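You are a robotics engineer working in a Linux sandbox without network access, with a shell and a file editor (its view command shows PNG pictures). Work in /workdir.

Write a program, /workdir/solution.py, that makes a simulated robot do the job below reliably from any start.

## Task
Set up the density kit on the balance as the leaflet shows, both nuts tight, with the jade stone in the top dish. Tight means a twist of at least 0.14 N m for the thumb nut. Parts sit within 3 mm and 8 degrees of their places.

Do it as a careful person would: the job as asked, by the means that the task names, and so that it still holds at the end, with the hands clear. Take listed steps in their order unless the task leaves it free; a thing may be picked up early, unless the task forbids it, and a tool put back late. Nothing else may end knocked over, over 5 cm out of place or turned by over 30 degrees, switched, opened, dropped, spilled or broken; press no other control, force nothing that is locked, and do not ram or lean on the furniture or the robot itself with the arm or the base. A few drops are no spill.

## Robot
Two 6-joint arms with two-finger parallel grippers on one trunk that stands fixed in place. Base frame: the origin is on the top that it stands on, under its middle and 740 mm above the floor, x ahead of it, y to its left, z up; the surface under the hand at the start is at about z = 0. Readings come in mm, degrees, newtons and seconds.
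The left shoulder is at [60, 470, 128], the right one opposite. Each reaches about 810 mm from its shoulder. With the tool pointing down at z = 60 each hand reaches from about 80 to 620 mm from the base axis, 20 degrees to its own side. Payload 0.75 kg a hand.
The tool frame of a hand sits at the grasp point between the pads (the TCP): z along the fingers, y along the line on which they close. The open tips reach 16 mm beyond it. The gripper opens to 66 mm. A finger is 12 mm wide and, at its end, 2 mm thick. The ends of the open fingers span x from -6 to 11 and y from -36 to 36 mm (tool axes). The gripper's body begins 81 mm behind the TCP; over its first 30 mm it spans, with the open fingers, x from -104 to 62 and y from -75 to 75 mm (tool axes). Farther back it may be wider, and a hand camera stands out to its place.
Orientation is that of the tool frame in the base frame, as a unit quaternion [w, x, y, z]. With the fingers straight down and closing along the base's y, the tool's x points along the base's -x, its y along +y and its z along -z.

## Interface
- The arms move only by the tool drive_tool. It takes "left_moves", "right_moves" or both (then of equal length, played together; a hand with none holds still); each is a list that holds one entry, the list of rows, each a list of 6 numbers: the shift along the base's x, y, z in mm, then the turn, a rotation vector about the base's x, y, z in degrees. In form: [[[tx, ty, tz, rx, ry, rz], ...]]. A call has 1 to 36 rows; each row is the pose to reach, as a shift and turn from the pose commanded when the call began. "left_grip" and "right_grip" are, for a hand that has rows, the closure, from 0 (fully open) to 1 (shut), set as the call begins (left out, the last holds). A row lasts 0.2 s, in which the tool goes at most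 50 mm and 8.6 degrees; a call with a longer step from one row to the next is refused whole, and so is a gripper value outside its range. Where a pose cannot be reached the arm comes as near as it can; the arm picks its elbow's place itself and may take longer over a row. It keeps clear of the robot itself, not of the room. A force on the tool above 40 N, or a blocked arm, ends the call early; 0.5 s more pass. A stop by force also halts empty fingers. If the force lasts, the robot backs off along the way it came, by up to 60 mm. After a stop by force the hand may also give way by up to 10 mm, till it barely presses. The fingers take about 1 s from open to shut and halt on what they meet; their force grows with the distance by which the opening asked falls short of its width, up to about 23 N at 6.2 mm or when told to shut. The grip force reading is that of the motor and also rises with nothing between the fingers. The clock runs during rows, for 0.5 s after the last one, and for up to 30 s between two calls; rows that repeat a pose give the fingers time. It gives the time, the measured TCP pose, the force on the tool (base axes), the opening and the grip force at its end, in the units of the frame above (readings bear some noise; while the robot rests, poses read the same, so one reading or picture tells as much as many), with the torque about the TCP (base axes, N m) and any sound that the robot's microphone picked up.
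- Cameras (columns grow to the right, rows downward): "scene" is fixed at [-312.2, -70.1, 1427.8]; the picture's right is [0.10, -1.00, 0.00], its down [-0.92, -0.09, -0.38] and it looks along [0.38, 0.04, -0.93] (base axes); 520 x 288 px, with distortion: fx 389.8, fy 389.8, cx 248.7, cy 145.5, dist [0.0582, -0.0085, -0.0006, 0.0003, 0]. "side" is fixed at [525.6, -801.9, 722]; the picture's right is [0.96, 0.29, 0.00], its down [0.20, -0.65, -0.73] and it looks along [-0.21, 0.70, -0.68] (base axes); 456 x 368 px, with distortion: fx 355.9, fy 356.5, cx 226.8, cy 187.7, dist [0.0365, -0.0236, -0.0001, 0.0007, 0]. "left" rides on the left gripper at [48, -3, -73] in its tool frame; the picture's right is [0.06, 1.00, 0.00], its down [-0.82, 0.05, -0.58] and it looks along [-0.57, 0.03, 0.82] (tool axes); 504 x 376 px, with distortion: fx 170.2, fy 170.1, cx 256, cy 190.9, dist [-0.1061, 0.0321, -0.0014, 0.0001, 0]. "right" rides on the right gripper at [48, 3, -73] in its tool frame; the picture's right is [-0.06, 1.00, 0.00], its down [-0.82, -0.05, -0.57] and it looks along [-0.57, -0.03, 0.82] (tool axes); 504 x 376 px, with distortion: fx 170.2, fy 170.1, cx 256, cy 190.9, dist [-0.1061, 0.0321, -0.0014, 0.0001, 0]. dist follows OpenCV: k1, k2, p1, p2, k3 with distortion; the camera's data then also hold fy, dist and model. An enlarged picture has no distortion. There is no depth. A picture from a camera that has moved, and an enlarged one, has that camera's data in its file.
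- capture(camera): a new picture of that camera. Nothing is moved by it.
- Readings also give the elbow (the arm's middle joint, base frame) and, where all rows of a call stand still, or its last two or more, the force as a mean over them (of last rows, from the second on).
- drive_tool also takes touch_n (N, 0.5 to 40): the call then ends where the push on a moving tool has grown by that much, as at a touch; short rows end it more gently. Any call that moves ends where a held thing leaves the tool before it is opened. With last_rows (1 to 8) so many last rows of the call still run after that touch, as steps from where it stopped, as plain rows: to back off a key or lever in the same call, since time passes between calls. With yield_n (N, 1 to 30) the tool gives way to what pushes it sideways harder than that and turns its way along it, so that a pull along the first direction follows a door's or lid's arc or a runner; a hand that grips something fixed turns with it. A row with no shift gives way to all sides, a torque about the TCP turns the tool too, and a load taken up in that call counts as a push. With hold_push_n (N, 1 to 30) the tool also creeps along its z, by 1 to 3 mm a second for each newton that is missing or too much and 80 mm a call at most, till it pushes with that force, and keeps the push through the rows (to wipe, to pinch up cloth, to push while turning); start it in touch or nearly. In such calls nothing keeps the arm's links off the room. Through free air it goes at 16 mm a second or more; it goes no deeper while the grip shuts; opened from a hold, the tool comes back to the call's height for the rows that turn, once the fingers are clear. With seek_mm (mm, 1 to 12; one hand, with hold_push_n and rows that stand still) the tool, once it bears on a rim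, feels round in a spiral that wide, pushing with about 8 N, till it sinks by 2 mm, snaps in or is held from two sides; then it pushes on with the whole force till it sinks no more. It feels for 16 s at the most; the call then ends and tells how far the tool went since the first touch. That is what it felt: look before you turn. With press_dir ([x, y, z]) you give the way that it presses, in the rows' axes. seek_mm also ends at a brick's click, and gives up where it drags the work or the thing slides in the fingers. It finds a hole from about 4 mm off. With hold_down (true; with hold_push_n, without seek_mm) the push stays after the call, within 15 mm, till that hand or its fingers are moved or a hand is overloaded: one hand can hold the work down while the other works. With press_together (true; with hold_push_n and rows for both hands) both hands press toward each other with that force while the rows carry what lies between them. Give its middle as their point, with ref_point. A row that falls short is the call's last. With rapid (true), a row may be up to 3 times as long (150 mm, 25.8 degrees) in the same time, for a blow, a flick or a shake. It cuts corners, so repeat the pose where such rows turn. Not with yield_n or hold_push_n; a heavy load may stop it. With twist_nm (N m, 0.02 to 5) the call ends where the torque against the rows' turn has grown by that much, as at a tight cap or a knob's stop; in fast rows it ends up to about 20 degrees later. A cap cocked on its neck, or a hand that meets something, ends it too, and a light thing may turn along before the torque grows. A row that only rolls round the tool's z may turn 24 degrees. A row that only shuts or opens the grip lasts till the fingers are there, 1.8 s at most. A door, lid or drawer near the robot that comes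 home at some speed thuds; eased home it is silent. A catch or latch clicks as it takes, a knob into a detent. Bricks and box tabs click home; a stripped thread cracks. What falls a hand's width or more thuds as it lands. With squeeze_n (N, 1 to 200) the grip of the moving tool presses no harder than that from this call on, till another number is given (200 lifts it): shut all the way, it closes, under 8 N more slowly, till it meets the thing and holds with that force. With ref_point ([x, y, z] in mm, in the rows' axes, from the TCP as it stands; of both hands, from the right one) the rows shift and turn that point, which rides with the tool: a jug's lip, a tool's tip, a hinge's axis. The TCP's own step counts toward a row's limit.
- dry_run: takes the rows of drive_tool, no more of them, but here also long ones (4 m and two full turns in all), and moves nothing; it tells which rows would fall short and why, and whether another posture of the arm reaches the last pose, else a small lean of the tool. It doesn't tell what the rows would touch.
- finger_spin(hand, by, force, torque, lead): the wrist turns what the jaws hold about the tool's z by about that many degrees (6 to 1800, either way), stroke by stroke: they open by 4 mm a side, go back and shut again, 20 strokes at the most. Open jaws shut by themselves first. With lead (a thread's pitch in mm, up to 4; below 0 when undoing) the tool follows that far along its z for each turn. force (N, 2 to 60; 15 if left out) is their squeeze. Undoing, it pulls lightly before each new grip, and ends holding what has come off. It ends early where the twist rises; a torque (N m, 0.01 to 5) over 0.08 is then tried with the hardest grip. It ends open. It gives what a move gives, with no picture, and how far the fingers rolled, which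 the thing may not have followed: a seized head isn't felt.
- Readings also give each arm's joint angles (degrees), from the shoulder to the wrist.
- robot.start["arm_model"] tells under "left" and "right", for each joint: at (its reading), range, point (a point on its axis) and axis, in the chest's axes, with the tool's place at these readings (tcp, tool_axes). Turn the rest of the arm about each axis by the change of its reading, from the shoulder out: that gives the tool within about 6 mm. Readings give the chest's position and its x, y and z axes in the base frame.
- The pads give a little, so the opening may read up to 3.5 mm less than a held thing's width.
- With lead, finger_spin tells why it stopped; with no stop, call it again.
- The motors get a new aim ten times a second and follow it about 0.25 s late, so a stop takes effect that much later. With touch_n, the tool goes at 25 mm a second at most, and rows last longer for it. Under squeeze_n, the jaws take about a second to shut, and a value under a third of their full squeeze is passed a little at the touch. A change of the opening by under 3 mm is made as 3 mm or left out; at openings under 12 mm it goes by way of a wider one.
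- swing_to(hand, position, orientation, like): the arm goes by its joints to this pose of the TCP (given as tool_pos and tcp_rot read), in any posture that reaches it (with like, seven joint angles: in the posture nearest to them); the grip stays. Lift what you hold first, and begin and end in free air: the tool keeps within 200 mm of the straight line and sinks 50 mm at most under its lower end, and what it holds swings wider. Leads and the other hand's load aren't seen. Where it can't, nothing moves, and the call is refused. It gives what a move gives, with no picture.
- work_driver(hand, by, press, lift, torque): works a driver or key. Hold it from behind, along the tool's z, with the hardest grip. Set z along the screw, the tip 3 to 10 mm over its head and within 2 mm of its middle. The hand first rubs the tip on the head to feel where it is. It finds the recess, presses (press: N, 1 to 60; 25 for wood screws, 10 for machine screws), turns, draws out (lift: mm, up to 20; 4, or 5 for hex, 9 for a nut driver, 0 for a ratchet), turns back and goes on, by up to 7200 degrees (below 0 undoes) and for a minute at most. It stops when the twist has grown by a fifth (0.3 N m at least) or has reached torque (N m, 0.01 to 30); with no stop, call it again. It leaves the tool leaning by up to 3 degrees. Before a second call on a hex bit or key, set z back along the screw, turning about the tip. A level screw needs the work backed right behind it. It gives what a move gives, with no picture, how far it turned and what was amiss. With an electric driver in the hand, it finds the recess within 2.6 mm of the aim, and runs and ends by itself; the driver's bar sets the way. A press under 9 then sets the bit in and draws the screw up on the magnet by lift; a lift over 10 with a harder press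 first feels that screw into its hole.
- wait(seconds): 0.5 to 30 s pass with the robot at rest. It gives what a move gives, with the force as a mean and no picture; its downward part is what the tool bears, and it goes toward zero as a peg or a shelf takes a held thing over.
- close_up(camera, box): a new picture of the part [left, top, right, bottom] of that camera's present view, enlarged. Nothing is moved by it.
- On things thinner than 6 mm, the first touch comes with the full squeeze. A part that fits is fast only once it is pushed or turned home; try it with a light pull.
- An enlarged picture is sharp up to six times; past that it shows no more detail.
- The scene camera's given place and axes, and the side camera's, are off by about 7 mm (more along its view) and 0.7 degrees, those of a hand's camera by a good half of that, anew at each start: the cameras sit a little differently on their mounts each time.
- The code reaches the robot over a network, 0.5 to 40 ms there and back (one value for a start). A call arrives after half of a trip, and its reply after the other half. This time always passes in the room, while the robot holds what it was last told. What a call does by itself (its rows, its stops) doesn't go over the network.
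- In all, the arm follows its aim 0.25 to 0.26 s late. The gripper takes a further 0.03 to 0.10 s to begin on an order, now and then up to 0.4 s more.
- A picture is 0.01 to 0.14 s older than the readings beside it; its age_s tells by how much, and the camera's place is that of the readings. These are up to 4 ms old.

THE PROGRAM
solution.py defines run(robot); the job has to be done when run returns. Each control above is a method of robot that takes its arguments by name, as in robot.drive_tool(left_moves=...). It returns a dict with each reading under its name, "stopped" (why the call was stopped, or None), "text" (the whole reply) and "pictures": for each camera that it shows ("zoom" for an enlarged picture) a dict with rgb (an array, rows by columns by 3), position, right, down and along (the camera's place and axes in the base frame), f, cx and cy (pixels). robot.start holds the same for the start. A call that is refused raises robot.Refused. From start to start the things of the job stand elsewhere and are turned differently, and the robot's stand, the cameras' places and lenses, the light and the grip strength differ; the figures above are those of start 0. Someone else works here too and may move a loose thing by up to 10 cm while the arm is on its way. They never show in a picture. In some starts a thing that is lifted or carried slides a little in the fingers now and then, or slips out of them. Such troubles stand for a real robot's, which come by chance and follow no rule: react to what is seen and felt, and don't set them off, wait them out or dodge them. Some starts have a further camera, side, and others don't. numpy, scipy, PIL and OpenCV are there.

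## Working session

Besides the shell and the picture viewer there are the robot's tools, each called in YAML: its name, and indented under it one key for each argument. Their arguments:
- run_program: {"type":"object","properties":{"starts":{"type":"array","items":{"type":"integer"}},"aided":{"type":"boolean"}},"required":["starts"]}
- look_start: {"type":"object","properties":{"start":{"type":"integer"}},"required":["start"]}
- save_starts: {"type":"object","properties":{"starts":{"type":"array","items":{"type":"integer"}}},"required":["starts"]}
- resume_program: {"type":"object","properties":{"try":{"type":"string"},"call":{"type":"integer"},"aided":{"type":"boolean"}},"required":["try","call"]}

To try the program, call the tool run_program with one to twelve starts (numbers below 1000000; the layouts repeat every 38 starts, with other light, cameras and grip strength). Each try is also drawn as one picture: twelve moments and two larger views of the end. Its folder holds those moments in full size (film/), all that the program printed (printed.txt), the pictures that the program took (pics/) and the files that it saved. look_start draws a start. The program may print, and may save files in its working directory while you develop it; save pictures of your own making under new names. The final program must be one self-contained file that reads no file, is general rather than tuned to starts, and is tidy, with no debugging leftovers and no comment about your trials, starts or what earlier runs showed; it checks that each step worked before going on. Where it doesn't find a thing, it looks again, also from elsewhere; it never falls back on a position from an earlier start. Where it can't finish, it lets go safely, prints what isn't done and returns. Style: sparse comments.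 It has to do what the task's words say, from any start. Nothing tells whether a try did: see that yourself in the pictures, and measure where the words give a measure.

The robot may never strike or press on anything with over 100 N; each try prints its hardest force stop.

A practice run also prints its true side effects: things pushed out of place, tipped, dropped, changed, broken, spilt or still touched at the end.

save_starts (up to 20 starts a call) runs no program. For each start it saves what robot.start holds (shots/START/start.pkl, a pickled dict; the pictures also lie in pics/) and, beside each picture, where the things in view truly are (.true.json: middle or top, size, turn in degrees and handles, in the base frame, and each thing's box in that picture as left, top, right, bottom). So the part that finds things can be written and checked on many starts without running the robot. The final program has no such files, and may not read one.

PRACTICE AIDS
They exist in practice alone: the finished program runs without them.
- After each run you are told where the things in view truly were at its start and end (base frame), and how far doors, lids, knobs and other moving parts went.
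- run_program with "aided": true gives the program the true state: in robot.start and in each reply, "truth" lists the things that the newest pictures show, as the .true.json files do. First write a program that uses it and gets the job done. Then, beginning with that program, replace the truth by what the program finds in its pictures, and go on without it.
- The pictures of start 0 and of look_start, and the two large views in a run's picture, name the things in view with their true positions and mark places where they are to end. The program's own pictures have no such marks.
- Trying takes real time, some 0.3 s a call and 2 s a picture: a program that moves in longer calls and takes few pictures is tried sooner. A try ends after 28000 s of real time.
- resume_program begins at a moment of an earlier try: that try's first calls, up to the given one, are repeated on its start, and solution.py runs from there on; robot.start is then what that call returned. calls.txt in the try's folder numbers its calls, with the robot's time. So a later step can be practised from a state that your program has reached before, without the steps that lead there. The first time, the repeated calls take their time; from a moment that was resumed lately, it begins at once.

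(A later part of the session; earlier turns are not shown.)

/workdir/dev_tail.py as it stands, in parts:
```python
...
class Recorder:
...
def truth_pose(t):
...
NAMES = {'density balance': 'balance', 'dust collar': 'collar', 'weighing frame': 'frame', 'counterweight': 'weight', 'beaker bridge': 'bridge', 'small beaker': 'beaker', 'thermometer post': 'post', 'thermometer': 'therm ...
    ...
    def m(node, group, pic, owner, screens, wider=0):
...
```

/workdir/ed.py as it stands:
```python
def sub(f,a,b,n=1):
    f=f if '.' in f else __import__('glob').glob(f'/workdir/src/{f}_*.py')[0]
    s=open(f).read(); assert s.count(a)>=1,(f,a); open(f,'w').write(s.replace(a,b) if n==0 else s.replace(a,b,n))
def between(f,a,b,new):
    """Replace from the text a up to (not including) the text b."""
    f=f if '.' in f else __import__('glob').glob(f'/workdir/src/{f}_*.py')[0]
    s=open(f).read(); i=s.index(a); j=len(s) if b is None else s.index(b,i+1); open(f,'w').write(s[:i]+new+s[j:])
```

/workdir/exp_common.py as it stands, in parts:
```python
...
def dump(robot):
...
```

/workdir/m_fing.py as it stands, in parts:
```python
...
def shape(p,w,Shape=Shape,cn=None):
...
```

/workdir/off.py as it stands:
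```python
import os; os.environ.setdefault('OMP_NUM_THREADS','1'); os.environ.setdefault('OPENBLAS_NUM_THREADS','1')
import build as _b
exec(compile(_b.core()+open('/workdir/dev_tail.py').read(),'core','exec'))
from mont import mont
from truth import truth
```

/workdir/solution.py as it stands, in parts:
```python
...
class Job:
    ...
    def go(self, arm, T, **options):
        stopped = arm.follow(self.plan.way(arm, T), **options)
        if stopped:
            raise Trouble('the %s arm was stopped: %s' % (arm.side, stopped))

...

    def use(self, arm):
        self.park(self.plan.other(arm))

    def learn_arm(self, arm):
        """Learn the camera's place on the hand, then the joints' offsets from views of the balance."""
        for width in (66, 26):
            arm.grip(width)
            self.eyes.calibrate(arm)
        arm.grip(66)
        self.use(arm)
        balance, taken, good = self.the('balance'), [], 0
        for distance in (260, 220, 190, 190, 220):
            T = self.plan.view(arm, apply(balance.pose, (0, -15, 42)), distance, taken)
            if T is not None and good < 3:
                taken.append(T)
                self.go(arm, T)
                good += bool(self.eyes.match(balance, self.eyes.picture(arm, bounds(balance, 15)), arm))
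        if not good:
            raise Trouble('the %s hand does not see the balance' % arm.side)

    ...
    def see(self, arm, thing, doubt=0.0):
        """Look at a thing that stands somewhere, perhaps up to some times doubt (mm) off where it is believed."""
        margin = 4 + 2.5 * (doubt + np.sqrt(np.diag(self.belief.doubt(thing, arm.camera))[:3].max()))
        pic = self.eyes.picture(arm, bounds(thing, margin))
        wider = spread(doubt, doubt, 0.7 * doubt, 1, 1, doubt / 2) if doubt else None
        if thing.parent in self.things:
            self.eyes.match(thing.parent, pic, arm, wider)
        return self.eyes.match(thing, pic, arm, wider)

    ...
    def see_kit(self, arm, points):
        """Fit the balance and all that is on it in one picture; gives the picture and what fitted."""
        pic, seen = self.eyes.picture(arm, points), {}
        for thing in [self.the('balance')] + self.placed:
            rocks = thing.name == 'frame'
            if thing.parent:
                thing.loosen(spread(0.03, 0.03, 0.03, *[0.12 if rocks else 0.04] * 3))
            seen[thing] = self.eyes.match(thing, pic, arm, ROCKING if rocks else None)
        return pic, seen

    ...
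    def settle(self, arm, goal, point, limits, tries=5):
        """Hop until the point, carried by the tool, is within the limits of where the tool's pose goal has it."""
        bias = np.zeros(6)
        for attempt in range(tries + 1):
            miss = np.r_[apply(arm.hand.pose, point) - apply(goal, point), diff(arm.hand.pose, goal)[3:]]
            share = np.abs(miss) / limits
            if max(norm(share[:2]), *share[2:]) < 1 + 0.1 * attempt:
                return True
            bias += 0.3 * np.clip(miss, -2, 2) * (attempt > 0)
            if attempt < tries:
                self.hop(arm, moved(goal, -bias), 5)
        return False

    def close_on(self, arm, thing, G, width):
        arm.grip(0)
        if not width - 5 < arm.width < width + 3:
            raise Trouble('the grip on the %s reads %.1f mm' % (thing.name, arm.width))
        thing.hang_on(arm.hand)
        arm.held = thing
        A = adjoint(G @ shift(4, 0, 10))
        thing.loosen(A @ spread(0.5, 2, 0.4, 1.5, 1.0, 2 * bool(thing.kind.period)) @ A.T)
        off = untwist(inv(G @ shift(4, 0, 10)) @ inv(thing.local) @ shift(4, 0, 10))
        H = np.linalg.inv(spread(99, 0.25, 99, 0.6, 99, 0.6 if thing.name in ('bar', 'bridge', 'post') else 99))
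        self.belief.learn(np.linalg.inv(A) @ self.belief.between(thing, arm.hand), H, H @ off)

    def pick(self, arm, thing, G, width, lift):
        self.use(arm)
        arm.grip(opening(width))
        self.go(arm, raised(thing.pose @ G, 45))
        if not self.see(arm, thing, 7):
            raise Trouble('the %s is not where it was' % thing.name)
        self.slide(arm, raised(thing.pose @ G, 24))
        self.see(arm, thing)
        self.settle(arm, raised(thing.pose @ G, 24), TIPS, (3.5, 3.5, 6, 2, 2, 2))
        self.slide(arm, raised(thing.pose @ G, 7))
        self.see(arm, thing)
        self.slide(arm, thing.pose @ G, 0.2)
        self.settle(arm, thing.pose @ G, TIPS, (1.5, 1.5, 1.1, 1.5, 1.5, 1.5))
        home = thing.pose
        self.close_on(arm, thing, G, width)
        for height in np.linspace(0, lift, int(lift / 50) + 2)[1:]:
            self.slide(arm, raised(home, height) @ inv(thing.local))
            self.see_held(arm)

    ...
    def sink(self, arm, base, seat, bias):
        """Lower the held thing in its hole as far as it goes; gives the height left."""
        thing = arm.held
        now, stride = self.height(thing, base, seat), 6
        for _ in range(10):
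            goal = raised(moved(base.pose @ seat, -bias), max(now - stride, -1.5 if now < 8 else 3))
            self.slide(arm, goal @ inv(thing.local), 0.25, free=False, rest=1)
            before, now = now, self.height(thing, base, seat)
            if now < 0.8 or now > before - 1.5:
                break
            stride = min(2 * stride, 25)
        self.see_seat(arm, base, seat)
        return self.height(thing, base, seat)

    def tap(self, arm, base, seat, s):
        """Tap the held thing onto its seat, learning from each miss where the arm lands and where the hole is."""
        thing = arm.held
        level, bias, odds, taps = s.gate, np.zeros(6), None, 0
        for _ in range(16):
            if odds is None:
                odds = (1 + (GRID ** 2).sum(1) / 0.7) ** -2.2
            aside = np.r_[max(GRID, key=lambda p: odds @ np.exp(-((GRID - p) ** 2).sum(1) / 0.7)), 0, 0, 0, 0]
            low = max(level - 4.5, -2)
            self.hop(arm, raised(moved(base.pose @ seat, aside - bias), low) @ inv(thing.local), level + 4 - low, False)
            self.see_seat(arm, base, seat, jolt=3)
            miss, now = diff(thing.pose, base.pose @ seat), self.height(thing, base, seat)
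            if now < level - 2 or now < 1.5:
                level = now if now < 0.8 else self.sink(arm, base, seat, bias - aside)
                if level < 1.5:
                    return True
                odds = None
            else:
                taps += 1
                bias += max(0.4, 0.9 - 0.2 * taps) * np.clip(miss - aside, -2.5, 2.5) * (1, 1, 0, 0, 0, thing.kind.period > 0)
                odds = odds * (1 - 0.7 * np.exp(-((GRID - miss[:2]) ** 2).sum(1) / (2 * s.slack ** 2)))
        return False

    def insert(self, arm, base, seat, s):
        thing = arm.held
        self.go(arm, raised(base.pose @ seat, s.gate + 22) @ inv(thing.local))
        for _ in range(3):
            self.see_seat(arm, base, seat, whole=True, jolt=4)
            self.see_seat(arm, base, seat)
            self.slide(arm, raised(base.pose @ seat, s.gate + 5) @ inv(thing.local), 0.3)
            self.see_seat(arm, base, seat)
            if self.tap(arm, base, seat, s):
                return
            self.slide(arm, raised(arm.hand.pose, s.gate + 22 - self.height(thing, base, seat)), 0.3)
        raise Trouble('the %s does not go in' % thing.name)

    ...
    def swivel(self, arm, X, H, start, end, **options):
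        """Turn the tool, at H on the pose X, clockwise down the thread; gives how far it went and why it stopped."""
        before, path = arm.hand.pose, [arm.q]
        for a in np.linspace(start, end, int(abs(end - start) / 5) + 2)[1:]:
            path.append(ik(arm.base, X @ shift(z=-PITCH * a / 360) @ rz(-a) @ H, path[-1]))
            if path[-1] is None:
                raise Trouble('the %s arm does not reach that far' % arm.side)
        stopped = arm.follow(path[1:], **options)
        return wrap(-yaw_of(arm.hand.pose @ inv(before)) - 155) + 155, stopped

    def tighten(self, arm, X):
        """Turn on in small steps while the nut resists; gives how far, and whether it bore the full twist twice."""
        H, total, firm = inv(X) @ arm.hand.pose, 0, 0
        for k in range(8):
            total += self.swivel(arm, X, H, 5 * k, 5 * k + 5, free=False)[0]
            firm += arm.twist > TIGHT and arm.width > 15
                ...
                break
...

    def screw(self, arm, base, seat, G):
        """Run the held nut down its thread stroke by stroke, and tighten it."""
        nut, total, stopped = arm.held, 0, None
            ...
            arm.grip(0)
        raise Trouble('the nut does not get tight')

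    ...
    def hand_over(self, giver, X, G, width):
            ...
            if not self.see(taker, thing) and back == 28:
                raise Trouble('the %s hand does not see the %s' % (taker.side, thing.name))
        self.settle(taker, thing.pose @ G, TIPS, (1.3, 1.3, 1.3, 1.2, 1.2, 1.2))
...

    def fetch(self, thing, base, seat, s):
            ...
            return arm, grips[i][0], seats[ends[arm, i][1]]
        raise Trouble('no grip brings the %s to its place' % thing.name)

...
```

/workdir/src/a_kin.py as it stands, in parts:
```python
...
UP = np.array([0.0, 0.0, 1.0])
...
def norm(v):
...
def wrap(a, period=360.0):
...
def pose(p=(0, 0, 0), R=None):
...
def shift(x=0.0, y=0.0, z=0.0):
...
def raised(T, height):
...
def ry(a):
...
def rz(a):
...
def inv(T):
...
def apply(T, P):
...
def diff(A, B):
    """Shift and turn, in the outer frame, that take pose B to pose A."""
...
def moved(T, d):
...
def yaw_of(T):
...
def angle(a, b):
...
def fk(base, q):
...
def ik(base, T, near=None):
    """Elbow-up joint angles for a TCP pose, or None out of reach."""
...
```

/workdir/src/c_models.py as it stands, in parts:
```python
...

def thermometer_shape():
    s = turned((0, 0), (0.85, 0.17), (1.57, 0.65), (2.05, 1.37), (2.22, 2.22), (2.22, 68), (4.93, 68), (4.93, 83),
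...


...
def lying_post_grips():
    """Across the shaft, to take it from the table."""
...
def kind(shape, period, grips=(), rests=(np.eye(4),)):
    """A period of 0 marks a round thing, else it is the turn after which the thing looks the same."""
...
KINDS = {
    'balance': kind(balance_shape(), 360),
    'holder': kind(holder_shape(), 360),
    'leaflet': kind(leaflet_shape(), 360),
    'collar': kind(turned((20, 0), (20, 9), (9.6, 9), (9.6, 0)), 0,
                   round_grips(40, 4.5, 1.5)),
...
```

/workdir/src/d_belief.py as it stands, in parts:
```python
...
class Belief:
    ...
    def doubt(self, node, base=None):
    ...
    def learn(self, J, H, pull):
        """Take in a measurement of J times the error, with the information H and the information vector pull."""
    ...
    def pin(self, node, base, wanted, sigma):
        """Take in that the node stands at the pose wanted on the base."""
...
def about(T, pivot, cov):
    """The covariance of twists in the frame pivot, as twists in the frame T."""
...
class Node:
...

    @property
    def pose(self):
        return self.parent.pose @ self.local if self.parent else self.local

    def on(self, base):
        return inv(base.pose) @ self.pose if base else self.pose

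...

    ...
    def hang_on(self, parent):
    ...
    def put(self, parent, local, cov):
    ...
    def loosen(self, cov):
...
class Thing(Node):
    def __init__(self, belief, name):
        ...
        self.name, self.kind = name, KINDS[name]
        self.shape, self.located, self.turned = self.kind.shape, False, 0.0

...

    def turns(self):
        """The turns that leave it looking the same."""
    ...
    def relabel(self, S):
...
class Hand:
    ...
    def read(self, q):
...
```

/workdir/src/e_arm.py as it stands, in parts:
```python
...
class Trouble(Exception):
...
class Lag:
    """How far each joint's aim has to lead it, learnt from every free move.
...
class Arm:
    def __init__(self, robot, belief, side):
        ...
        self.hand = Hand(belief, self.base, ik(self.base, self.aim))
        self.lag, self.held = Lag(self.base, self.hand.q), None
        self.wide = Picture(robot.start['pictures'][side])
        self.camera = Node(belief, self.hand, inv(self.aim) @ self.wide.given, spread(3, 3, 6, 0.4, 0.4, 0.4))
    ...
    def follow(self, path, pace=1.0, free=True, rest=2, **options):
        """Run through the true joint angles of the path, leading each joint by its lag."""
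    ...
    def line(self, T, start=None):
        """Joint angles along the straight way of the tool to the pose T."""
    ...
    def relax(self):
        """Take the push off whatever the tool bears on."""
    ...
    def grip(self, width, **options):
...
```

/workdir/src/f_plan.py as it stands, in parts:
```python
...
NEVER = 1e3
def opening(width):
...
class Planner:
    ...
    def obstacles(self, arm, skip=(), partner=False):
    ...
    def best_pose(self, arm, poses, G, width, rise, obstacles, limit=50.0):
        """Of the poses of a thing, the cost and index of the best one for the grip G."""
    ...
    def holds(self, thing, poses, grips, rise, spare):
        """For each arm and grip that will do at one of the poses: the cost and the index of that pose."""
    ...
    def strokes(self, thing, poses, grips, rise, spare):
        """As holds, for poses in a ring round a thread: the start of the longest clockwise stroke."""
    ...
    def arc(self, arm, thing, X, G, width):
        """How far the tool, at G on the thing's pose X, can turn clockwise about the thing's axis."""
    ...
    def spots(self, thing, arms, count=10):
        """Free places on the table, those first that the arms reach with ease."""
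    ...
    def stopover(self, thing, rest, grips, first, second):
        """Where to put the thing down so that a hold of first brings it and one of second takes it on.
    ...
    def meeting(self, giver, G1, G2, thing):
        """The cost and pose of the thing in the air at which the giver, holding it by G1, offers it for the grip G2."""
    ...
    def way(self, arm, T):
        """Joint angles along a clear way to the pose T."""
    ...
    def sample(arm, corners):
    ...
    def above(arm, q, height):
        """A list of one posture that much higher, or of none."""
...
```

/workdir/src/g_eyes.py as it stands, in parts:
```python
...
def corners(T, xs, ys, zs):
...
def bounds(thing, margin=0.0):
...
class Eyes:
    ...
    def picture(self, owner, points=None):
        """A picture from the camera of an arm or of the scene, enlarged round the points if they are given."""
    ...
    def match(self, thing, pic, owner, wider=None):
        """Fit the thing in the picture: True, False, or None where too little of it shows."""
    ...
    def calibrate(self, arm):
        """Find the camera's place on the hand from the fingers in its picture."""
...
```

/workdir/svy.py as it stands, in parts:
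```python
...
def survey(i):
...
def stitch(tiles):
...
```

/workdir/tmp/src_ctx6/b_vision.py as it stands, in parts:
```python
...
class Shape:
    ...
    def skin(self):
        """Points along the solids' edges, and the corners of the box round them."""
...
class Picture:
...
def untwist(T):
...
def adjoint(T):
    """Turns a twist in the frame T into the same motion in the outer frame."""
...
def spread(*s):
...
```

```bash
cd /workdir && cat > src/h_job.py <<'E'


# ---------------------------------------------------------------- the job
def step(name, base, seat, gate, slack, short=0.0, lift=45):
    """The hand sets the part down short of its seat by short. From gate above that it is in a hole with that slack."""
    return SimpleNamespace(name=name, base=base, seat=seat, gate=gate, slack=slack, short=short, lift=lift)


THREAD, PITCH, TIGHT = 4.8, 0.8, 0.21
STEPS = [
    step('collar', 'balance', shift(z=41.5), 22.5, 0.9),
    step('frame', 'balance', shift(z=53), 11, 0.8),
    step('weight', 'frame', shift(79.7, 0, 12), 11, 0.9),
    step('weight', 'frame', shift(-79.7, 0, 12), 11, 0.9),
    step('bridge', 'balance', shift(z=36.5), 5, 0.5),
    step('beaker', 'bridge', shift(z=39), 6, 1.0),
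    step('post', 'bridge', shift(0, -43.1, 39), 16, 0.35),
    step('thermometer', 'post', shift(0, 25, 9.6), 68, 0.9, lift=80),
    step('bar', 'frame', shift(z=129), 22, 0.7),
    step('nut', 'frame', shift(50, 0, 139), 12 - THREAD, 0.7, THREAD),
    step('nut', 'frame', shift(-50, 0, 139), 12 - THREAD, 0.7, THREAD),
    step('hanger', 'bar', shift(z=-92), 102, 1.5, lift=112),
    step('dish', 'hanger', shift(z=112), 7, 0.8),
    step('jade', 'dish', shift(z=12), 2, 3.5, 3.5),
]
STORED = {
    'thermometer': step('thermometer', 'holder', shift(-5, -6, 60), 68, 0.9),
    'hanger': step('hanger', 'holder', shift(52, -6, 26), 102, 1.5),
}
TIPS = (4, 0, 12)
GRID = np.mgrid[-3:3.1:0.25, -3:3.1:0.25].reshape(2, -1).T
ROCKING = spread(0.3, 0.3, 0.4, 2.5, 2.5, 1)
ASTRAY = spread(2, 2, 2, 3, 3, 3)


class Job:
    def __init__(self, robot):
        self.robot, self.belief = robot, Belief()
        self.arms = [Arm(robot, self.belief, side) for side in ('left', 'right')]
        names = ['balance', 'holder', 'leaflet'] + [s.name for s in STEPS]
        self.things = [Thing(self.belief, name) for name in names]
        for name, s in STORED.items():
            self.the(name).put(self.the('holder'), s.seat, spread(1, 1, 0.4, 1, 1, 0.1))
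            self.the(name).located = True
        self.eyes = Eyes(robot, self.belief, self.arms, self.things)
        self.plan = Planner(self.arms, self.things)
        self.placed = {}

    def the(self, name):
        return next(t for t in self.things if t.name == name)

    # ------------------------------------------------------------ moving about
    @staticmethod
    def moving(arm, stopped):
        if stopped:
            raise Trouble('the %s arm was stopped: %s' % (arm.side, stopped))

    def go(self, arm, T, **options):
        self.moving(arm, arm.follow(self.plan.way(arm, T), **options))

    def slide(self, arm, T, pace=0.4, **options):
        self.moving(arm, arm.follow(arm.line(T), pace, **options))

    def hop(self, arm, T, rise, free=True):
        self.moving(arm, arm.hop(T, rise, free))

    def rise(self, arm):
        """Up over all that may stand on the table."""
        if arm.hand.pose[2, 3] < 190:
            for q in self.plan.above(arm, arm.q, 210 - arm.hand.pose[2, 3]):
                self.go(arm, fk(arm.base, q), rest=0)

    def park(self, arm):
        T = shift(300, 480 * arm.sign - 20, 300) @ ry(175)
        if norm(diff(T, arm.hand.pose)[:3]) > 30 and not arm.held:
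            self.go(arm, T, rest=0)

    def use(self, arm):
        self.park(self.plan.other(arm))

    def view(self, arm, point, distance, taken=(), floor=0):
        """Bring the hand's camera to see the point; gives the tool's pose, or None."""
        T = self.plan.view(arm, point, distance, taken, floor)
        if T is not None:
            self.use(arm)
            self.go(arm, T)
        return T

    # ------------------------------------------------------------ finding
    def learn_arm(self, arm):
        """Learn the camera's place on the hand, then the joints' offsets from views of the balance."""
        for width in (26, 66):
            arm.grip(width)
            self.eyes.calibrate(arm)
        balance, taken, good = self.the('balance'), [], 0
        floor = 0 if all(t.found for t in self.things) else 175
        for distance in (260, 220, 190, 190, 240):
            T = self.view(arm, apply(balance.pose, (0, -15, 42)), distance, taken, floor) if good < 3 else None
            if T is not None:
                taken.append(T)
                good += bool(self.eyes.match(balance, self.eyes.picture(arm, bounds(balance, 15)), arm))
        if not good:
            balance.located = False
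            raise Trouble('the %s hand does not see the balance' % arm.side)
        arm.known = True

    def look_down(self, arm, point):
        if not arm.held:
            self.rise(arm)
            arm.grip(66)
            if self.view(arm, np.r_[point, 0], 340, floor=190) is not None:
                self.eyes.search(arm, (np.subtract(point, 190), np.add(point, 190)))

    def search(self, wanted, arm=None):
        """Look for the things until they are found: with the arm where they were last, then all over the table."""
        def missing():
            return [t for t in wanted if not t.found]

        if arm and missing():
            self.look_down(arm, missing()[0].pose[:2, 3])
        if missing():
            for arm in self.arms:
                self.rise(arm)
                self.park(arm)
            self.eyes.search(self.eyes, TABLE)
        for k, (x, y) in enumerate(((400, 80), (150, 90), (430, 330), (190, 300))):
            for arm in self.arms:
                if missing():
                    self.look_down(arm, (x, y * arm.sign))
                if missing() and k == 0:
                    self.eyes.search(self.eyes, TABLE)

    def lose(self, thing):
        thing.hang_on(None)
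        thing.located, thing.turned = False, 0.0

    # ------------------------------------------------------------ looking
    def see(self, arm, thing, doubt=0.0):
        """Look at a thing that stands somewhere, perhaps up to some times doubt (mm) off where it is believed."""
        margin = 4 + 2.5 * (doubt + np.sqrt(np.diag(self.belief.doubt(thing, arm.camera))[:3].max()))
        pic = self.eyes.picture(arm, bounds(thing, margin))
        wider = spread(doubt, doubt, 0.7 * doubt, 1, 1, doubt / 2) if doubt else None
        if thing.parent in self.things:
            self.eyes.match(thing.parent, pic, arm, wider)
        return self.eyes.match(thing, pic, arm, wider)

    def see_held(self, arm, pic=None, jolt=1):
        """Find how the held thing sits between the fingers, in which it may slide and pivot."""
        thing = arm.held
        pads = shift(4, 0, 10)
        thing.loosen(about(thing.local, pads, spread(0.1, 0.02, 0.1, 0.05, 0.25 * jolt, 0.05)))
        pic = pic or self.eyes.picture(arm, bounds(thing, 8))
        seen = self.eyes.match(thing, pic, arm, about(thing.local, pads, spread(2, 0.2, 2, 1, 5, 1)))
        if seen is False:
            wider = about(thing.local, pads, spread(4, 0.3, 4, 1.5, 12, 1.5))
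            if thing.name == 'frame':
                wider += about(thing.local, pose(pads[:3, 3], thing.local[:3, :3]), spread(0, 0, 0, 0, 0, 14))
            seen = self.eyes.match(thing, self.eyes.picture(arm, bounds(thing, 30)), arm, wider)
        arm.unseen = 0 if seen else arm.unseen + (seen is False)
        if arm.unseen > 2 or not arm.gripping:
            raise Trouble('the %s is not seen in the hand' % thing.name)
        return seen

    def see_kit(self, arm, points):
        """Fit the balance and all that is on it in one picture; gives the picture and what fitted."""
        pic, seen = self.eyes.picture(arm, points), {}
        for thing in [self.the('balance'), *self.placed.values()]:
            rocks = thing.name == 'frame'
            if thing.parent:
                thing.loosen(spread(0.03, 0.03, 0.03, *[0.12 if rocks else 0.04] * 3))
            seen[thing] = self.eyes.match(thing, pic, arm, ROCKING if rocks else None)
        return pic, seen

    def see_seat(self, arm, base, seat, s, whole=False, jolt=1):
        """One picture of the held thing where it meets the rim of its seat, and of what is round that."""
        thing = arm.held
        low, high = thing.shape.skin()[1:]
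        level = np.clip(s.gate - self.stance(thing, base, seat, s)[1], 0, high[2] - 5)
        reach = np.maximum(high[:2] + 6, 42 if base.name == 'bar' else 26)
        points = [corners(thing.pose, *zip(np.r_[low[:2], level] - 3, np.r_[high[:2] + 3, min(high[2], level + 25)])),
                  corners(base.pose @ seat, *zip(np.r_[-reach, max(s.gate - 24, -6)], np.r_[reach, s.gate]))]
        if whole:
            points += [bounds(t) for t in (base, thing, base.root)]
        pic, seen = self.see_kit(arm, np.vstack(points))
        if base not in seen:
            seen[base] = self.eyes.match(base, pic, arm)
        self.see_held(arm, pic, jolt)
        return any(seen.values())

    # ------------------------------------------------------------ taking and setting down
    def settle(self, arm, goal, point, limits, tries=5):
        """Hop until the point, carried by the tool, is within the limits of where the tool's pose goal has it."""
        bias = np.zeros(6)
        for attempt in range(tries + 1):
            miss = np.r_[apply(arm.hand.pose, point) - apply(goal, point), diff(arm.hand.pose, goal)[3:]]
            share = np.abs(miss) / limits
            if max(norm(share[:2]), *share[2:]) < 1 + 0.1 * attempt:
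                return True
            bias += 0.3 * np.clip(miss, -2, 2) * (attempt > 0)
            if attempt < tries:
                self.hop(arm, moved(goal, -bias), 5)
        return False

    def close_on(self, arm, thing, G, width):
        arm.grip(0)
        if not width - 5 < arm.width < width + 3:
            raise Trouble('the grip on the %s reads %.1f mm' % (thing.name, arm.width))
        thing.hang_on(arm.hand)
        arm.held, arm.held_width, arm.unseen = thing, arm.width, 0
        A = adjoint(G @ shift(4, 0, 10))
        thing.loosen(A @ spread(0.5, 2, 0.4, 1.5, 1.0, 2 * bool(thing.kind.period)) @ A.T)
        off = untwist(inv(G @ shift(4, 0, 10)) @ inv(thing.local) @ shift(4, 0, 10))
        H = np.linalg.inv(spread(99, 0.25, 99, 0.6, 99, 0.6 if thing.name in ('bar', 'bridge', 'post') else 99))
        self.belief.learn(np.linalg.inv(A) @ self.belief.between(thing, arm.hand), H, H @ off)

    def still_there(self, arm, thing, doubt, blind=False):
        """Make sure of the thing below the hand, or else give it up as moved."""
        seen = self.see(arm, thing, doubt)
        if seen is False or not (seen or blind):
            if self.see(arm, thing, 12):
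                return
            self.eyes.duds.append((thing.name, thing.pose[:3, 3]))
            if thing.parent is self.the('holder') and not self.see(arm, thing.parent):
                thing = thing.parent
            self.lose(thing)
            raise Trouble('the %s is not where it was' % thing.name)

    def pick(self, arm, thing, G, width, lift):
        self.use(arm)
        arm.grip(opening(width))
        self.go(arm, raised(thing.pose @ G, 45))
        self.still_there(arm, thing, 7)
        for height in (24, 7):
            if norm((thing.pose @ G - arm.hand.pose)[:2, 3]) > 20:
                raise Trouble('the %s has been moved' % thing.name)
            self.slide(arm, raised(thing.pose @ G, height))
            self.still_there(arm, thing, 0, True)
            if height > 10:
                self.settle(arm, raised(thing.pose @ G, height), TIPS, (3.5, 3.5, 6, 2, 2, 2))
        self.slide(arm, thing.pose @ G, 0.2)
        self.settle(arm, thing.pose @ G, TIPS, (1.5, 1.5, 1.1, 1.5, 1.5, 1.5))
        home = thing.pose
        self.close_on(arm, thing, G, width)
        self.draw_out(arm, home, 0, lift)

    def draw_out(self, arm, home, start, end):
        """Lift the held thing along the axis of the pose home, keeping its foot on that axis."""
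        thing = arm.held
        for height in np.linspace(start, end, int(np.ceil((end - start) / 45)) + 1)[1:]:
            self.slide(arm, raised(home, height) @ inv(thing.local))
            self.see_held(arm)
            if thing.name == 'hanger' and 60 < height < 85:
                self.settle(arm, raised(home, height) @ inv(thing.local), thing.local[:3, 3], (1.5, 1.5, 4, 2, 2, 4))

    def let_go(self, arm, base, seat=None, slack=0.0):
        thing = arm.held
        arm.relax()
        thing.hang_on(base)
        width, arm.held = arm.width, None
        arm.grip(min(66, width + 14))
        if seat is not None:
            thing.put(base, seat, spread(slack / 2, slack / 2, 0.5, 0.5, 0.5, 1))
        self.slide(arm, raised(arm.hand.pose, 30))

    def put_down(self, arm, X):
        thing = arm.held
        self.go(arm, raised(X, 40) @ inv(thing.local))
        self.see_held(arm)
        self.slide(arm, raised(X, 5) @ inv(thing.local))
        self.settle(arm, raised(X, 5) @ inv(thing.local), TIPS, (4, 4, 3, 1.2, 1.2, 4))
        self.slide(arm, raised(X, -2.5) @ inv(thing.local), 0.2, free=False, rest=1)
        self.let_go(arm, None)
        thing.loosen(about(thing.pose, pose(thing.pose[:3, 3]), spread(1.5, 1.5, 2, 2, 2, 2)))
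        self.belief.pin(thing, None, moved(X, diff(thing.pose, X) * (1, 1, 0, 0, 0, 1)), (5, 5, 5, 5, 5, 5))

    # ------------------------------------------------------------ fitting a part into its seat
    @staticmethod
    def stance(thing, base, seat, s):
        """How the thing misses its seat at the level of the rim, and its height over the seat."""
        T = inv(seat) @ thing.on(base)
        x, y, _ = apply(T, (0, 0, np.clip(s.gate - T[2, 3], 0, s.gate)))
        return np.array([x, y, 0, 0, 0, yaw_of(T) * (thing.kind.period > 0)]), T[2, 3]

    @staticmethod
    def over(arm, base, seat, height, aside=np.zeros(6)):
        """The tool's pose that has the held thing at the height over its seat."""
        return base.pose @ seat @ shift(z=height) @ twist(aside) @ inv(arm.held.local)

    def sink(self, arm, base, seat, s, aside):
        """Lower the held thing in its hole as far as it goes; gives the height left."""
        now, stride = self.stance(arm.held, base, seat, s)[1], 6
        for _ in range(10):
            goal = self.over(arm, base, seat, max(now - stride, -1.5 if now < 8 else 3), aside)
            self.slide(arm, goal, 0.25, free=False, rest=1)
            before, now = now, self.stance(arm.held, base, seat, s)[1]
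            if now < 0.8 or now > before - 1.5:
                break
            stride = min(2 * stride, 25)
        self.see_seat(arm, base, seat, s)
        return self.stance(arm.held, base, seat, s)[1]

    def tap(self, arm, base, seat, s):
        """Tap the held thing onto its seat, learning from each miss where the arm lands and where the hole is."""
        level, bias, odds, aloft = s.gate, np.zeros(6), None, True
        for k in range(26):
            if odds is None:
                odds = (1 + (GRID ** 2).sum(1) / 0.7) ** -2.2
            aside = np.r_[max(GRID, key=lambda p: odds @ np.exp(-((GRID - p) ** 2).sum(1) / 0.7)), 0, 0, 0, 0]
            low = level + 3 if aloft else max(level - 4.5, -2)
            self.hop(arm, self.over(arm, base, seat, low, aside - bias), max(level + 4 - low, 5), aloft)
            self.see_seat(arm, base, seat, s, whole=k % 9 == 8, jolt=1 if aloft else 3)
            miss, now = self.stance(arm.held, base, seat, s)
            if not aloft and (now < level - 2 or now < 1.5) and norm(miss[:2]) < s.slack + 2.5:
                level = now if now < 0.8 else self.sink(arm, base, seat, s, aside - bias)
                if level < 1.5:
                    return True
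                odds = None
                continue
            gain = 0.5 if k == 0 else max(0.4, 0.8 - 0.1 * k)
            bias += gain * np.clip(miss - aside, -2.5, 2.5)
            if not aloft:
                odds = odds * (1 - 0.7 * np.exp(-((GRID - miss[:2]) ** 2).sum(1) / (2 * s.slack ** 2)))
            aloft = level > s.gate - 2 and norm((miss - aside)[:2]) > 1.6 + 0.1 * k
        return False

    def insert(self, arm, base, seat, s):
        thing = arm.held
        self.go(arm, self.over(arm, base, seat, s.gate + 22))
        if not self.see_seat(arm, base, seat, s, whole=True, jolt=4):
            self.find_again(arm, base.root)
            self.go(arm, self.over(arm, base, seat, s.gate + 22))
        self.see_seat(arm, base, seat, s)
        self.slide(arm, self.over(arm, base, seat, s.gate + 6), 0.3)
        if s.name == 'jade':
            self.see_seat(arm, base, seat, s)
            self.slide(arm, self.over(arm, base, seat, 0), 0.2)
            self.settle(arm, self.over(arm, base, seat, 0), TIPS, (1.3, 1.3, 1, 2, 2, 4))
        elif not self.tap(arm, base, seat, s):
            self.draw_out(arm, base.pose @ seat, self.stance(thing, base, seat, s)[1], s.gate + 22)
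            raise Trouble('the %s does not go in' % thing.name)

    def find_again(self, arm, thing):
        """Follow the balance or the holder, with all that is on it, when it has been moved."""
        for owner in (arm, self.eyes):
            if self.eyes.match(thing, self.eyes.picture(owner, bounds(thing, 100)), owner, spread(35, 35, 1, 0, 0, 10)):
                return
        raise Trouble('the %s is not where it was' % thing.name)

    # ------------------------------------------------------------ the nuts
    def swivel(self, arm, X, H, start, end, **options):
        """Turn the tool, at H on the pose X, clockwise down the thread; gives how far it went and why it stopped."""
        before, path = arm.hand.pose, [arm.q]
        for a in np.linspace(start, end, int(abs(end - start) / 5) + 2)[1:]:
            q = ik(arm.base, X @ shift(z=-PITCH * a / 360) @ rz(-a) @ H, path[-1])
            if q is None:
                break
            path.append(q)
        stopped = arm.follow(path, **options)
        return wrap(-yaw_of(arm.hand.pose @ inv(before)) - 155) + 155, stopped

    def tighten(self, arm, X):
        """Turn on in small steps while the nut resists; gives how far, and whether it bore the full twist twice."""
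        H, total, firm = inv(X) @ arm.hand.pose, 0, 0
        for k in range(8):
            total += self.swivel(arm, X, H, 5 * k, 5 * k + 5, free=False)[0]
            firm += arm.twist > TIGHT and arm.gripping
            if firm == 2 or k > 1 and arm.twist < 0.11:
                break
        return total, firm == 2

    def screw(self, arm, base, seat, G):
        """Run the held nut down its thread stroke by stroke, and tighten it."""
        nut, stopped, full = arm.held, None, 360 * THREAD / PITCH
        nut.hang_on(base)
        arm.held = None
        for _ in range(60):
            X = base.pose @ seat @ pose((inv(seat) @ nut.local)[:3, 3])
            H, turned, tight = inv(X) @ arm.hand.pose, 0, False
            span = self.plan.arc(arm, nut, X, G, 36)
            if stopped:
                turned, tight = self.tighten(arm, X)
            if not tight and turned < span:
                more, stopped = self.swivel(arm, X, H, turned, span, free=False, twist_nm=0.1)
                turned += more
                if arm.gripping and (stopped or arm.twist > 0.15) and turned < span:
                    more, tight = self.tighten(arm, X)
                    turned += more
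                stopped = stopped or arm.twist > 0.15
            nut.turned += turned
            arm.relax()
            arm.grip(36)
            nut.put(base, seat @ shift(z=-THREAD * min(nut.turned / full, 1)), spread(0.25, 0.25, 0.5, 0.5, 0.5, 0.1))
            if tight and nut.turned > 0.75 * full:
                return self.slide(arm, raised(arm.hand.pose, 30))
            if span < 20 or nut.turned > 2 * full:
                break
            self.swivel(arm, nut.pose, G, turned, 0)
            pic, _ = self.see_kit(arm, corners(nut.pose, (-35, 35), (-25, 25), (-12, 20)))
            if not self.eyes.match(nut, pic, arm):
                raise Trouble('the nut is not seen on its stud')
            self.settle(arm, base.pose @ seat @ pose((inv(seat) @ nut.local)[:3, 3]) @ G, TIPS, (1.5, 1.5, 1.4, 1.5, 1.5, 3))
            arm.grip(0)
        raise Trouble('the nut does not get tight')

    def regrip(self, nut, base, seats):
        """Take hold of a nut that is on its thread already."""
        ends = self.plan.strokes(nut, [base.pose @ X for X in seats], nut.kind.grips, 45, 12)
        if not ends:
            raise Trouble('no grip turns the nut')
        (arm, i), (_, k) = min(ends.items(), key=lambda e: e[1][0] + nut.kind.grips[e[0][1]][2])
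        nut.relabel(rz(yaw_of(inv(nut.local) @ seats[k])))
        self.pick(arm, nut, *nut.kind.grips[i][:2], 0)
        return arm, nut.kind.grips[i][0], seats[k]

    # ------------------------------------------------------------ one part from its place to its seat
    def seat_of(self, s):
        base, seat = self.the(s.base), s.seat
        if s.name == 'post' and apply(base.on(self.the('balance')), seat[:3, 3])[1] > 0:
            seat = rz(180) @ seat
        return base, seat

    def hand_over(self, giver, X, G, width):
        taker, thing = self.plan.other(giver), giver.held
        taker.grip(28)
        self.go(giver, X @ inv(thing.local))
        self.see_held(giver)
        self.go(taker, thing.pose @ G @ shift(z=-60))
        try:
            for back in (28, 0):
                seen = self.see(taker, thing, 3 * (back > 0))
                if not seen and back == 0:
                    raise Trouble('the %s hand does not see the %s' % (taker.side, thing.name))
                self.slide(taker, thing.pose @ G @ shift(z=-back))
            self.see(taker, thing)
            self.settle(taker, thing.pose @ G, TIPS, (1.3, 1.3, 1.3, 1.2, 1.2, 1.2))
            self.close_on(taker, thing, G, width)
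            giver.held = None
        finally:
            empty = taker if giver.held else giver
            empty.grip(28)
            self.slide(empty, empty.hand.pose @ shift(z=-50))
            self.park(empty)
        self.see_held(taker)

    def fetch(self, thing, base, seats, s):
        """Get the thing into a hand that can set it on one of the seats; gives that arm, the grip and the seat."""
        grips, lying = thing.kind.grips, thing.name == 'post' and thing.pose[2, 2] < 0.7
        finish = self.plan.strokes if s.name == 'nut' else self.plan.holds
        ends = finish(thing, [base.pose @ X for X in seats], grips, s.gate + 22, 12)
        onward = {key: cost + grips[key[1]][2] for key, (cost, _) in ends.items()}
        takes, meetings = lying_post_grips() if lying else grips, {}
        for _ in range(3):
            turns = thing.turns()
            starts = self.plan.holds(thing, [thing.pose @ S for S in turns], takes, s.lift, 18)
            if lying and not meetings:
                for giver in self.arms:
                    last = sorted((c, i) for (arm, i), c in onward.items() if arm is not giver)[:2]
                    for j in {j for j, (G, _, _) in enumerate(takes) if (thing.pose @ G)[2, 2] < -0.8}:
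                        for cost, i in last:
                            more, X = self.plan.meeting(giver, takes[j][0], grips[i][0], thing)
                            if cost + more / 2 < meetings.get((giver, j), (50,))[0]:
                                meetings[giver, j] = cost + more / 2 + takes[j][2], i, X
                onward = {key: m[0] for key, m in meetings.items()}
            cost, key = min(((starts[k][0] + onward[k], k) for k in starts if k in onward), default=(NEVER, None),
                            key=lambda c: c[0])
            spot = None
            if cost > min(onward.values(), default=0) + 4 and thing.parent is None:
                first = {k: c + takes[k[1]][2] / 2 for k, (c, _) in starts.items()}
                rest = shift(*-thing.pose[:2, 3]) @ thing.pose
                other, via, X = self.plan.stopover(thing, rest, takes, first, onward)
                if other + 2 < cost:
                    key, spot = via, X
            if key is None:
                break
            (arm, i), (G, width, _) = key, takes[key[1]]
            thing.relabel(turns[starts[key][1]])
            self.pick(arm, thing, G, width, s.lift)
            if spot is not None:
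                self.put_down(arm, spot)
                continue
            if lying:
                _, i, X = meetings[key]
                self.hand_over(arm, X, *grips[i][:2])
                arm = self.plan.other(arm)
            return arm, grips[i][0], seats[ends[arm, i][1]]
        raise Trouble('no grip brings the %s to its place' % thing.name)

    def in_place(self, thing, s, leeway=0.0):
        base, seat = self.seat_of(s)
        T = inv(seat) @ thing.on(base)
        low, high = thing.shape.skin()[1:]
        miss = apply(T, (low + high) / 2) - (low + high) / 2 if not thing.kind.period else T[:3, 3]
        turned = abs(wrap(yaw_of(T), thing.kind.period)) if thing.kind.period else 0
        return norm(miss[:2]) < 2 + s.slack and abs(miss[2]) < 2.5 + leeway and max(angle(T[:3, 2], UP), turned) < 7.5

    def confirm(self, arm, thing, s, leeway=0.0):
        """See the part in its place, if need be from other sides too."""
        taken, ever = [], False
        for k in range(4):
            pic, _ = self.see_kit(arm, bounds(thing, 25))
            seen = self.eyes.match(thing, pic, arm, ASTRAY * (1 + 3 * k))
            if seen and self.in_place(thing, s, leeway):
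                return
            ever = ever or seen
            taken.append(arm.hand.pose)
            if k == 3 or self.view(arm, bounds(thing).mean(0), 170, taken) is None:
                break
        if not ever:
            self.lose(thing)
        raise Trouble('the %s is not in its place' % thing.name)

    def part_for(self, s):
        """Of the parts of that name, the one on the seat, or else the one on the seat's side of the table."""
        base, seat = self.seat_of(s)
        goal = (base.pose @ seat)[:3, 3]
        side = min(self.arms, key=lambda arm: norm(goal - arm.base))
        spare = [t for t in self.things if t.name == s.name and t not in self.placed.values()]
        return min(spare, key=lambda t: (not t.found, norm(t.pose[:3, 3] - goal) > 30, norm(t.pose[:3, 3] - side.base)))

    def mount(self, k):
        s = STEPS[k]
        if not self.part_for(s).found:
            self.search([self.part_for(s)], self.last)
        thing, (base, seat) = self.part_for(s), self.seat_of(s)
        if not thing.found:
            raise Trouble('the %s is not to be found' % s.name)
        seats = [seat @ S @ shift(z=s.short) for S in thing.turns()]
        if thing.parent is base and self.in_place(thing, s, s.short):
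            arm = self.last
            if s.name == 'nut' and not thing.tight:
                arm, G, start = self.regrip(thing, base, seats)
        else:
            arm, G, start = self.fetch(thing, base, seats, s)
            self.insert(arm, base, start, s)
        if s.name == 'nut' and arm.held:
            self.screw(arm, base, start, G)
            thing.tight = True
        elif arm.held:
            self.let_go(arm, base, start @ shift(z=-s.short), s.slack)
        self.confirm(arm, thing, s)
        self.placed[k] = thing

    # ------------------------------------------------------------ when something has gone wrong
    def stow(self, arm):
        """Set the held thing down where it is safe."""
        thing, G = arm.held, inv(arm.held.local)
        arm.unseen = -9
        if thing.name in STORED:
            s, holder = STORED[thing.name], self.the('holder')
            poses = [holder.pose @ s.seat @ S for S in thing.turns()]
        else:
            rest = max(thing.kind.rests + [np.eye(4)], key=lambda R: R[2, :3] @ thing.pose[2, :3])
            poses = [shift(x, y) @ rz(a) @ rest for x, y in self.plan.spots(thing, [arm]) for a in range(0, 360, 30)]
        k = self.plan.best_pose(arm, poses, G, opening(arm.width), 45, self.plan.obstacles(arm, [thing]))[1]
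        if k is None:
            raise Trouble('there is no place to put the %s down' % thing.name)
        if thing.name in STORED:
            seat = inv(holder.pose) @ poses[k]
            self.insert(arm, holder, seat, s)
            self.let_go(arm, holder, seat, s.slack)
        else:
            self.put_down(arm, poses[k])

    def clear_hands(self):
        for arm in self.arms:
            if arm.held and not arm.gripping:
                self.lose(arm.held)
                arm.held = None
            if arm.held:
                self.stow(arm)
            elif arm.hand.pose[2, 3] < 260:
                arm.grip(max(arm.width, min(arm.held_width + 14, 66)))
                for q in self.plan.above(arm, arm.q, 25):
                    arm.follow(self.plan.sample(arm, [arm.q, q]), 0.4, free=False)

    # ------------------------------------------------------------ the whole
    def prepare(self):
        self.search([self.the('balance')])
        if not self.the('balance').found:
            raise Trouble('the balance is not to be found')
        for arm in self.arms:
            if not arm.known:
                self.learn_arm(arm)
        self.search(self.things)
        self.ready = True

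    def inspect(self):
        """Look the finished kit over; a part that is seen out of its place counts as not done."""
        arm = self.last
        self.view(arm, apply(self.the('balance').pose, (0, 0, 130)), 210)
        pic, seen = self.see_kit(arm, np.vstack([bounds(t, 10) for t in self.placed.values()]))
        for k, thing in list(self.placed.items()):
            if seen[thing] is False or not self.in_place(thing, STEPS[k]):
                del self.placed[k]
                self.confirm(arm, thing, STEPS[k])
                self.placed[k] = thing
        self.inspected = True

    def left_to_do(self):
        return [k for k in range(len(STEPS)) if k not in self.placed]

    def advance(self):
        if not self.ready:
            self.prepare()
        elif self.left_to_do():
            self.mount(self.left_to_do()[0])
        else:
            self.inspect()

    def attempt(self, action):
        try:
            action()
            return True
        except (Trouble, self.robot.Refused, np.linalg.LinAlgError) as trouble:
            print('Trouble:', trouble)
            return False

    def work(self):
        failures = 0
        for _ in range(4 * len(STEPS)):
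            if self.inspected or failures > 6:
                break
            worked = (not failures or self.attempt(self.clear_hands)) and self.attempt(self.advance)
            failures = 0 if worked else failures + 1
        if failures:
            self.attempt(self.clear_hands)
        for arm in self.arms:
            self.attempt(lambda: self.park(arm))


def run(robot):
    job = Job(robot)
    job.work()
    left = [STEPS[k].name for k in job.left_to_do()]
    print('Not done: ' + ', '.join(left) if left else 'The density kit is set up.')
E
cat > tmp/e2.py <<'E'
from ed import *
sub('h',"        self.placed = {}\n","        self.placed, self.last, self.ready, self.inspected = {}, self.arms[0], False, False\n")
sub('h',"""    def use(self, arm):
        self.park(self.plan.other(arm))
""","""    def use(self, arm):
        self.park(self.plan.other(arm))
        self.last = arm
""")
sub('h',"""            self.park(empty)
        self.see_held(taker)
""","""            self.use(self.plan.other(empty))
        self.see_held(taker)
""")
sub('h',"thing.located, thing.turned = False, 0.0","thing.located, thing.turned, thing.tight = False, 0.0, False")
sub('d',"self.shape, self.located, self.turned = self.kind.shape, False, 0.0","self.shape, self.located, self.turned, self.tight = self.kind.shape, False, 0.0, False")
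sub('d',"    def turns(self):",'''    @property
    def root(self):
        return self.parent.root if isinstance(self.parent, Thing) else self

    def turns(self):''')
sub('e',"        self.lag, self.held = Lag(self.base, self.hand.q), None\n","        self.lag, self.known = Lag(self.base, self.hand.q), False\n        self.held, self.held_width, self.unseen = None, 52.0, 0\n")
sub('e',"    @property\n    def twist(self):",'''    @property
    def gripping(self):
        return self.width > 0.6 * self.held_width

    @property
    def twist(self):''')
E
PYTHONPATH=. python3 tmp/e2.py && cat > t_det.py <<'E'
from svy import *
import time
def true_list(S):
    out=[]
    for t in S['truth']:
        n=NAMES[t['name']]; c=np.array(t['centre'],float)
        if not any(m==n and norm(c-d)<15 for m,d,_ in out): out.append((n,c,t))
    return out
class Mock:
    Refused=KeyError
    def __init__(s,start): s.start=start
for i in map(int,sys.argv[1:]):
    S=survey(i); TR=true_list(S); t0=time.time(); job=Job(Mock(S['start'])); G=S['groups'][0]
    for a,(_,q,w) in zip(job.arms,G['wide']['hands']): a.hand.read(q)
    job.eyes.mosaic=lambda o,a:Picture(stitch(G['tiles']))
    W={}; ad=job.eyes.adopt; ALL=[]; sp=job.eyes.spot
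    def adopt(t,f,o): W[t]=f.worth; ad(t,f,o)
    def spot(*a): r=list(sp(*a)); ALL.extend(r); return r
    job.eyes.adopt=adopt; job.eyes.spot=spot
    job.eyes.search(job.eyes,TABLE)
    txt=''; cen=lambda s,T:apply(T,(s.skin()[1]+s.skin()[2])/2)
    for t in job.things:
        if t.name in STORED: continue
        if not t.found: txt+=' MISS-'+t.name; continue
        d=min([norm((cen(t.shape,t.pose)-c)[:2]) for n,c,_ in TR if n==t.name],default=-1)
        txt+=' %s %.2f%s'%(t.name[:3],W[t],'/BAD%.0f'%d if d>45 else '')
    false=[(round(f.worth,2),f.name) for f in ALL if f.name!='leaflet' and min(norm((cen(KINDS[f.name].shape,f.T)-c)[:2]) for n,c,_ in TR)>60]
    lf=job.the('leaflet'); tl=[t for n,c,t in TR if n=='leaflet']
    print(i,'%.0fs'%(time.time()-t0),txt,'| false',max(false,default=''),'leaf',(diff(lf.pose,truth_pose(tl[0]))[[0,1,5]].round(0) if tl else lf.pose[:2,3].round(0)),flush=True)
    pickle.dump([(t.name,t.pose) for t in job.things if t.found],open(f'tmp/found{i}.pkl','wb'))
E
ls runs/01[12]_start*/survey.pkl | wc -l; (python3 t_det.py 0 1 2 3 4 5 6 7 8 9 > tmp/o1.txt 2>&1 &) ; timeout 560 python3 t_det.py 10 11 12 13 14 15 16 17 18 19 > tmp/o2.txt 2>&1; sleep 10; cat tmp/o1.txt tmp/o2.txt | cut -c1-260
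```

```text
24
0 13s  bal 0.80 hol 0.70 lea 0.74 col 0.80 fra 0.66 wei 0.62 wei 0.58 bri 0.74 bea 0.69 pos 0.69 bar 0.79 nut 0.60 nut 0.60 dis 0.63 jad 0.66 | false (0.5, 'post') leaf [520. -45.]
1 21s  bal 0.77 hol 0.71 lea 0.67 col 0.82 fra 0.66 wei 0.73 wei 0.71 bri 0.66 bea 0.63 pos 0.72 bar 0.81 nut 0.61 nut 0.58 dis 0.49 jad 0.82 | false (0.49, 'post') leaf [525. -45.]
2 25s  bal 0.73 hol 0.75 lea 0.62 col 0.81 fra 0.68 wei 0.74 wei 0.72 bri 0.69 bea 0.63 pos 0.62 bar 0.84 nut 0.59 nut 0.57 dis 0.66 jad 0.62 | false (0.58, 'post') leaf [-2.  7.  1.]
3 23s  bal 0.72 hol 0.72 lea 0.53 col 0.81 fra 0.72 wei 0.74 wei 0.52 bri 0.65 bea 0.67 pos 0.71 bar 0.80 nut 0.66 nut 0.64 dis 0.57 jad 0.79 | false (0.52, 'post') leaf [  6. -10.   0.]
4 14s  bal 0.79 hol 0.68 lea 0.69 col 0.80 fra 0.75 wei 0.80 wei 0.79 bri 0.71 bea 0.55 pos 0.73 bar 0.70 nut 0.71 nut 0.71 dis 0.58 jad 0.75/BAD567 | false (0.44, 'holder') leaf [-21.  -8.   0.]
5 22s  bal 0.79 hol 0.75 lea 0.64 col 0.86 fra 0.70 wei 0.73 wei 0.58 bri 0.72 bea 0.68 MISS-post bar 0.85 nut 0.77 nut 0.76 dis 0.68 jad 0.85 | false (0.55, 'post') leaf [523. -11.]
6 16s  bal 0.79 hol 0.67 lea 0.56 col 0.82 fra 0.71 wei 0.76 wei 0.62 bri 0.71 bea 0.65 pos 0.82 bar 0.83 nut 0.74 nut 0.57 dis 0.80 jad 0.82 | false (0.55, 'post') leaf [446.  93.]
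7 24s  bal 0.80 hol 0.70 lea 0.53 col 0.84 fra 0.74 wei 0.73 wei 0.73 bri 0.70 bea 0.68 pos 0.67 bar 0.82 nut 0.70 nut 0.69 dis 0.74 jad 0.66 | false (0.48, 'post') leaf [-3. -0. -0.]
8 24s  bal 0.72 hol 0.70 lea 0.69 col 0.77 fra 0.66 wei 0.73 wei 0.73 bri 0.67 bea 0.68 pos 0.80 bar 0.81 nut 0.67 MISS-nut dis 0.63 jad 0.74/BAD323 | false (0.52, 'post') leaf [-5. -1.  0.]
9 23s  bal 0.74 hol 0.67 lea 0.65 col 0.82 fra 0.62 wei 0.74 wei 0.70 bri 0.71 bea 0.61 pos 0.66 bar 0.83 nut 0.71 nut 0.59 dis 0.58 jad 0.78 | false (0.55, 'post') leaf [519.  81.]
10 25s  bal 0.73 hol 0.74 lea 0.65 col 0.78 fra 0.69 wei 0.74 wei 0.57 bri 0.69 bea 0.66 pos 0.67 bar 0.82 nut 0.59 nut 0.56 dis 0.63 jad 0.82 | false (0.5, 'post') leaf [478.  -8.]
11 23s  bal 0.77 hol 0.76 lea 0.54 col 0.85 fra 0.67 wei 0.60 wei 0.57 bri 0.71 bea 0.69 pos 0.77 bar 0.81 nut 0.74 nut 0.69 dis 0.76 jad 0.81 | false (0.54, 'post') leaf [521.  57.]
12 31s  bal 0.74 hol 0.67 lea 0.63 col 0.72 fra 0.61 wei 0.71 wei 0.55 bri 0.66 bea 0.68 pos 0.65 bar 0.81 nut 0.68 nut 0.57 dis 0.48 jad 0.68 | false (0.59, 'post') leaf [-10. -11.  -0.]
13 20s  bal 0.74 hol 0.73 lea 0.70 MISS-collar fra 0.60 wei 0.58 wei 0.54 bri 0.60 bea 0.64 pos 0.66 bar 0.76 nut 0.60 nut 0.55 MISS-dish jad 0.80 | false (0.57, 'holder') leaf [ 4. -3. -0.]
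14 21s  bal 0.78 hol 0.74 lea 0.69 col 0.85 fra 0.67 wei 0.76 wei 0.62 bri 0.68 bea 0.69 pos 0.69 bar 0.79 nut 0.69 nut 0.61 dis 0.62 jad 0.80 | false (0.44, 'post') leaf [529. -56.]
15 28s  bal 0.73 hol 0.71 lea 0.57 col 0.82 fra 0.63 wei 0.75 wei 0.73 bri 0.69 bea 0.61 pos 0.66 bar 0.80 nut 0.62 nut 0.61 dis 0.64 jad 0.82 | false (0.48, 'post') leaf [-1.  1.  1.]
16 20s  bal 0.74 hol 0.73 lea 0.68 col 0.80 fra 0.64 wei 0.74 wei 0.55 bri 0.50 bea 0.69 pos 0.61 bar 0.80 nut 0.61 MISS-nut dis 0.47 MISS-jade | false (0.46, 'post') leaf [455. -58.]
17 26s  bal 0.76 hol 0.72 lea 0.67 col 0.85 fra 0.66 wei 0.72 wei 0.59 bri 0.71 bea 0.65 pos 0.74 bar 0.85 nut 0.72 nut 0.71 dis 0.77 jad 0.70 | false (0.59, 'post') leaf [510.  10.]
18 20s  bal 0.75 hol 0.73 lea 0.68 col 0.83 fra 0.71 wei 0.73 wei 0.58 bri 0.72 bea 0.66 pos 0.75 bar 0.84 nut 0.70 nut 0.67 dis 0.70 jad 0.76 | false (0.52, 'post') leaf [ -5. -11.  -0.]
19 25s  bal 0.72 hol 0.69 lea 0.55 col 0.79 fra 0.65 wei 0.58 wei 0.55 bri 0.68 bea 0.68 pos 0.66 bar 0.78 nut 0.71 nut 0.70 dis 0.69 jad 0.78 | false (0.55, 'post') leaf [-10.   8.   1.]
```

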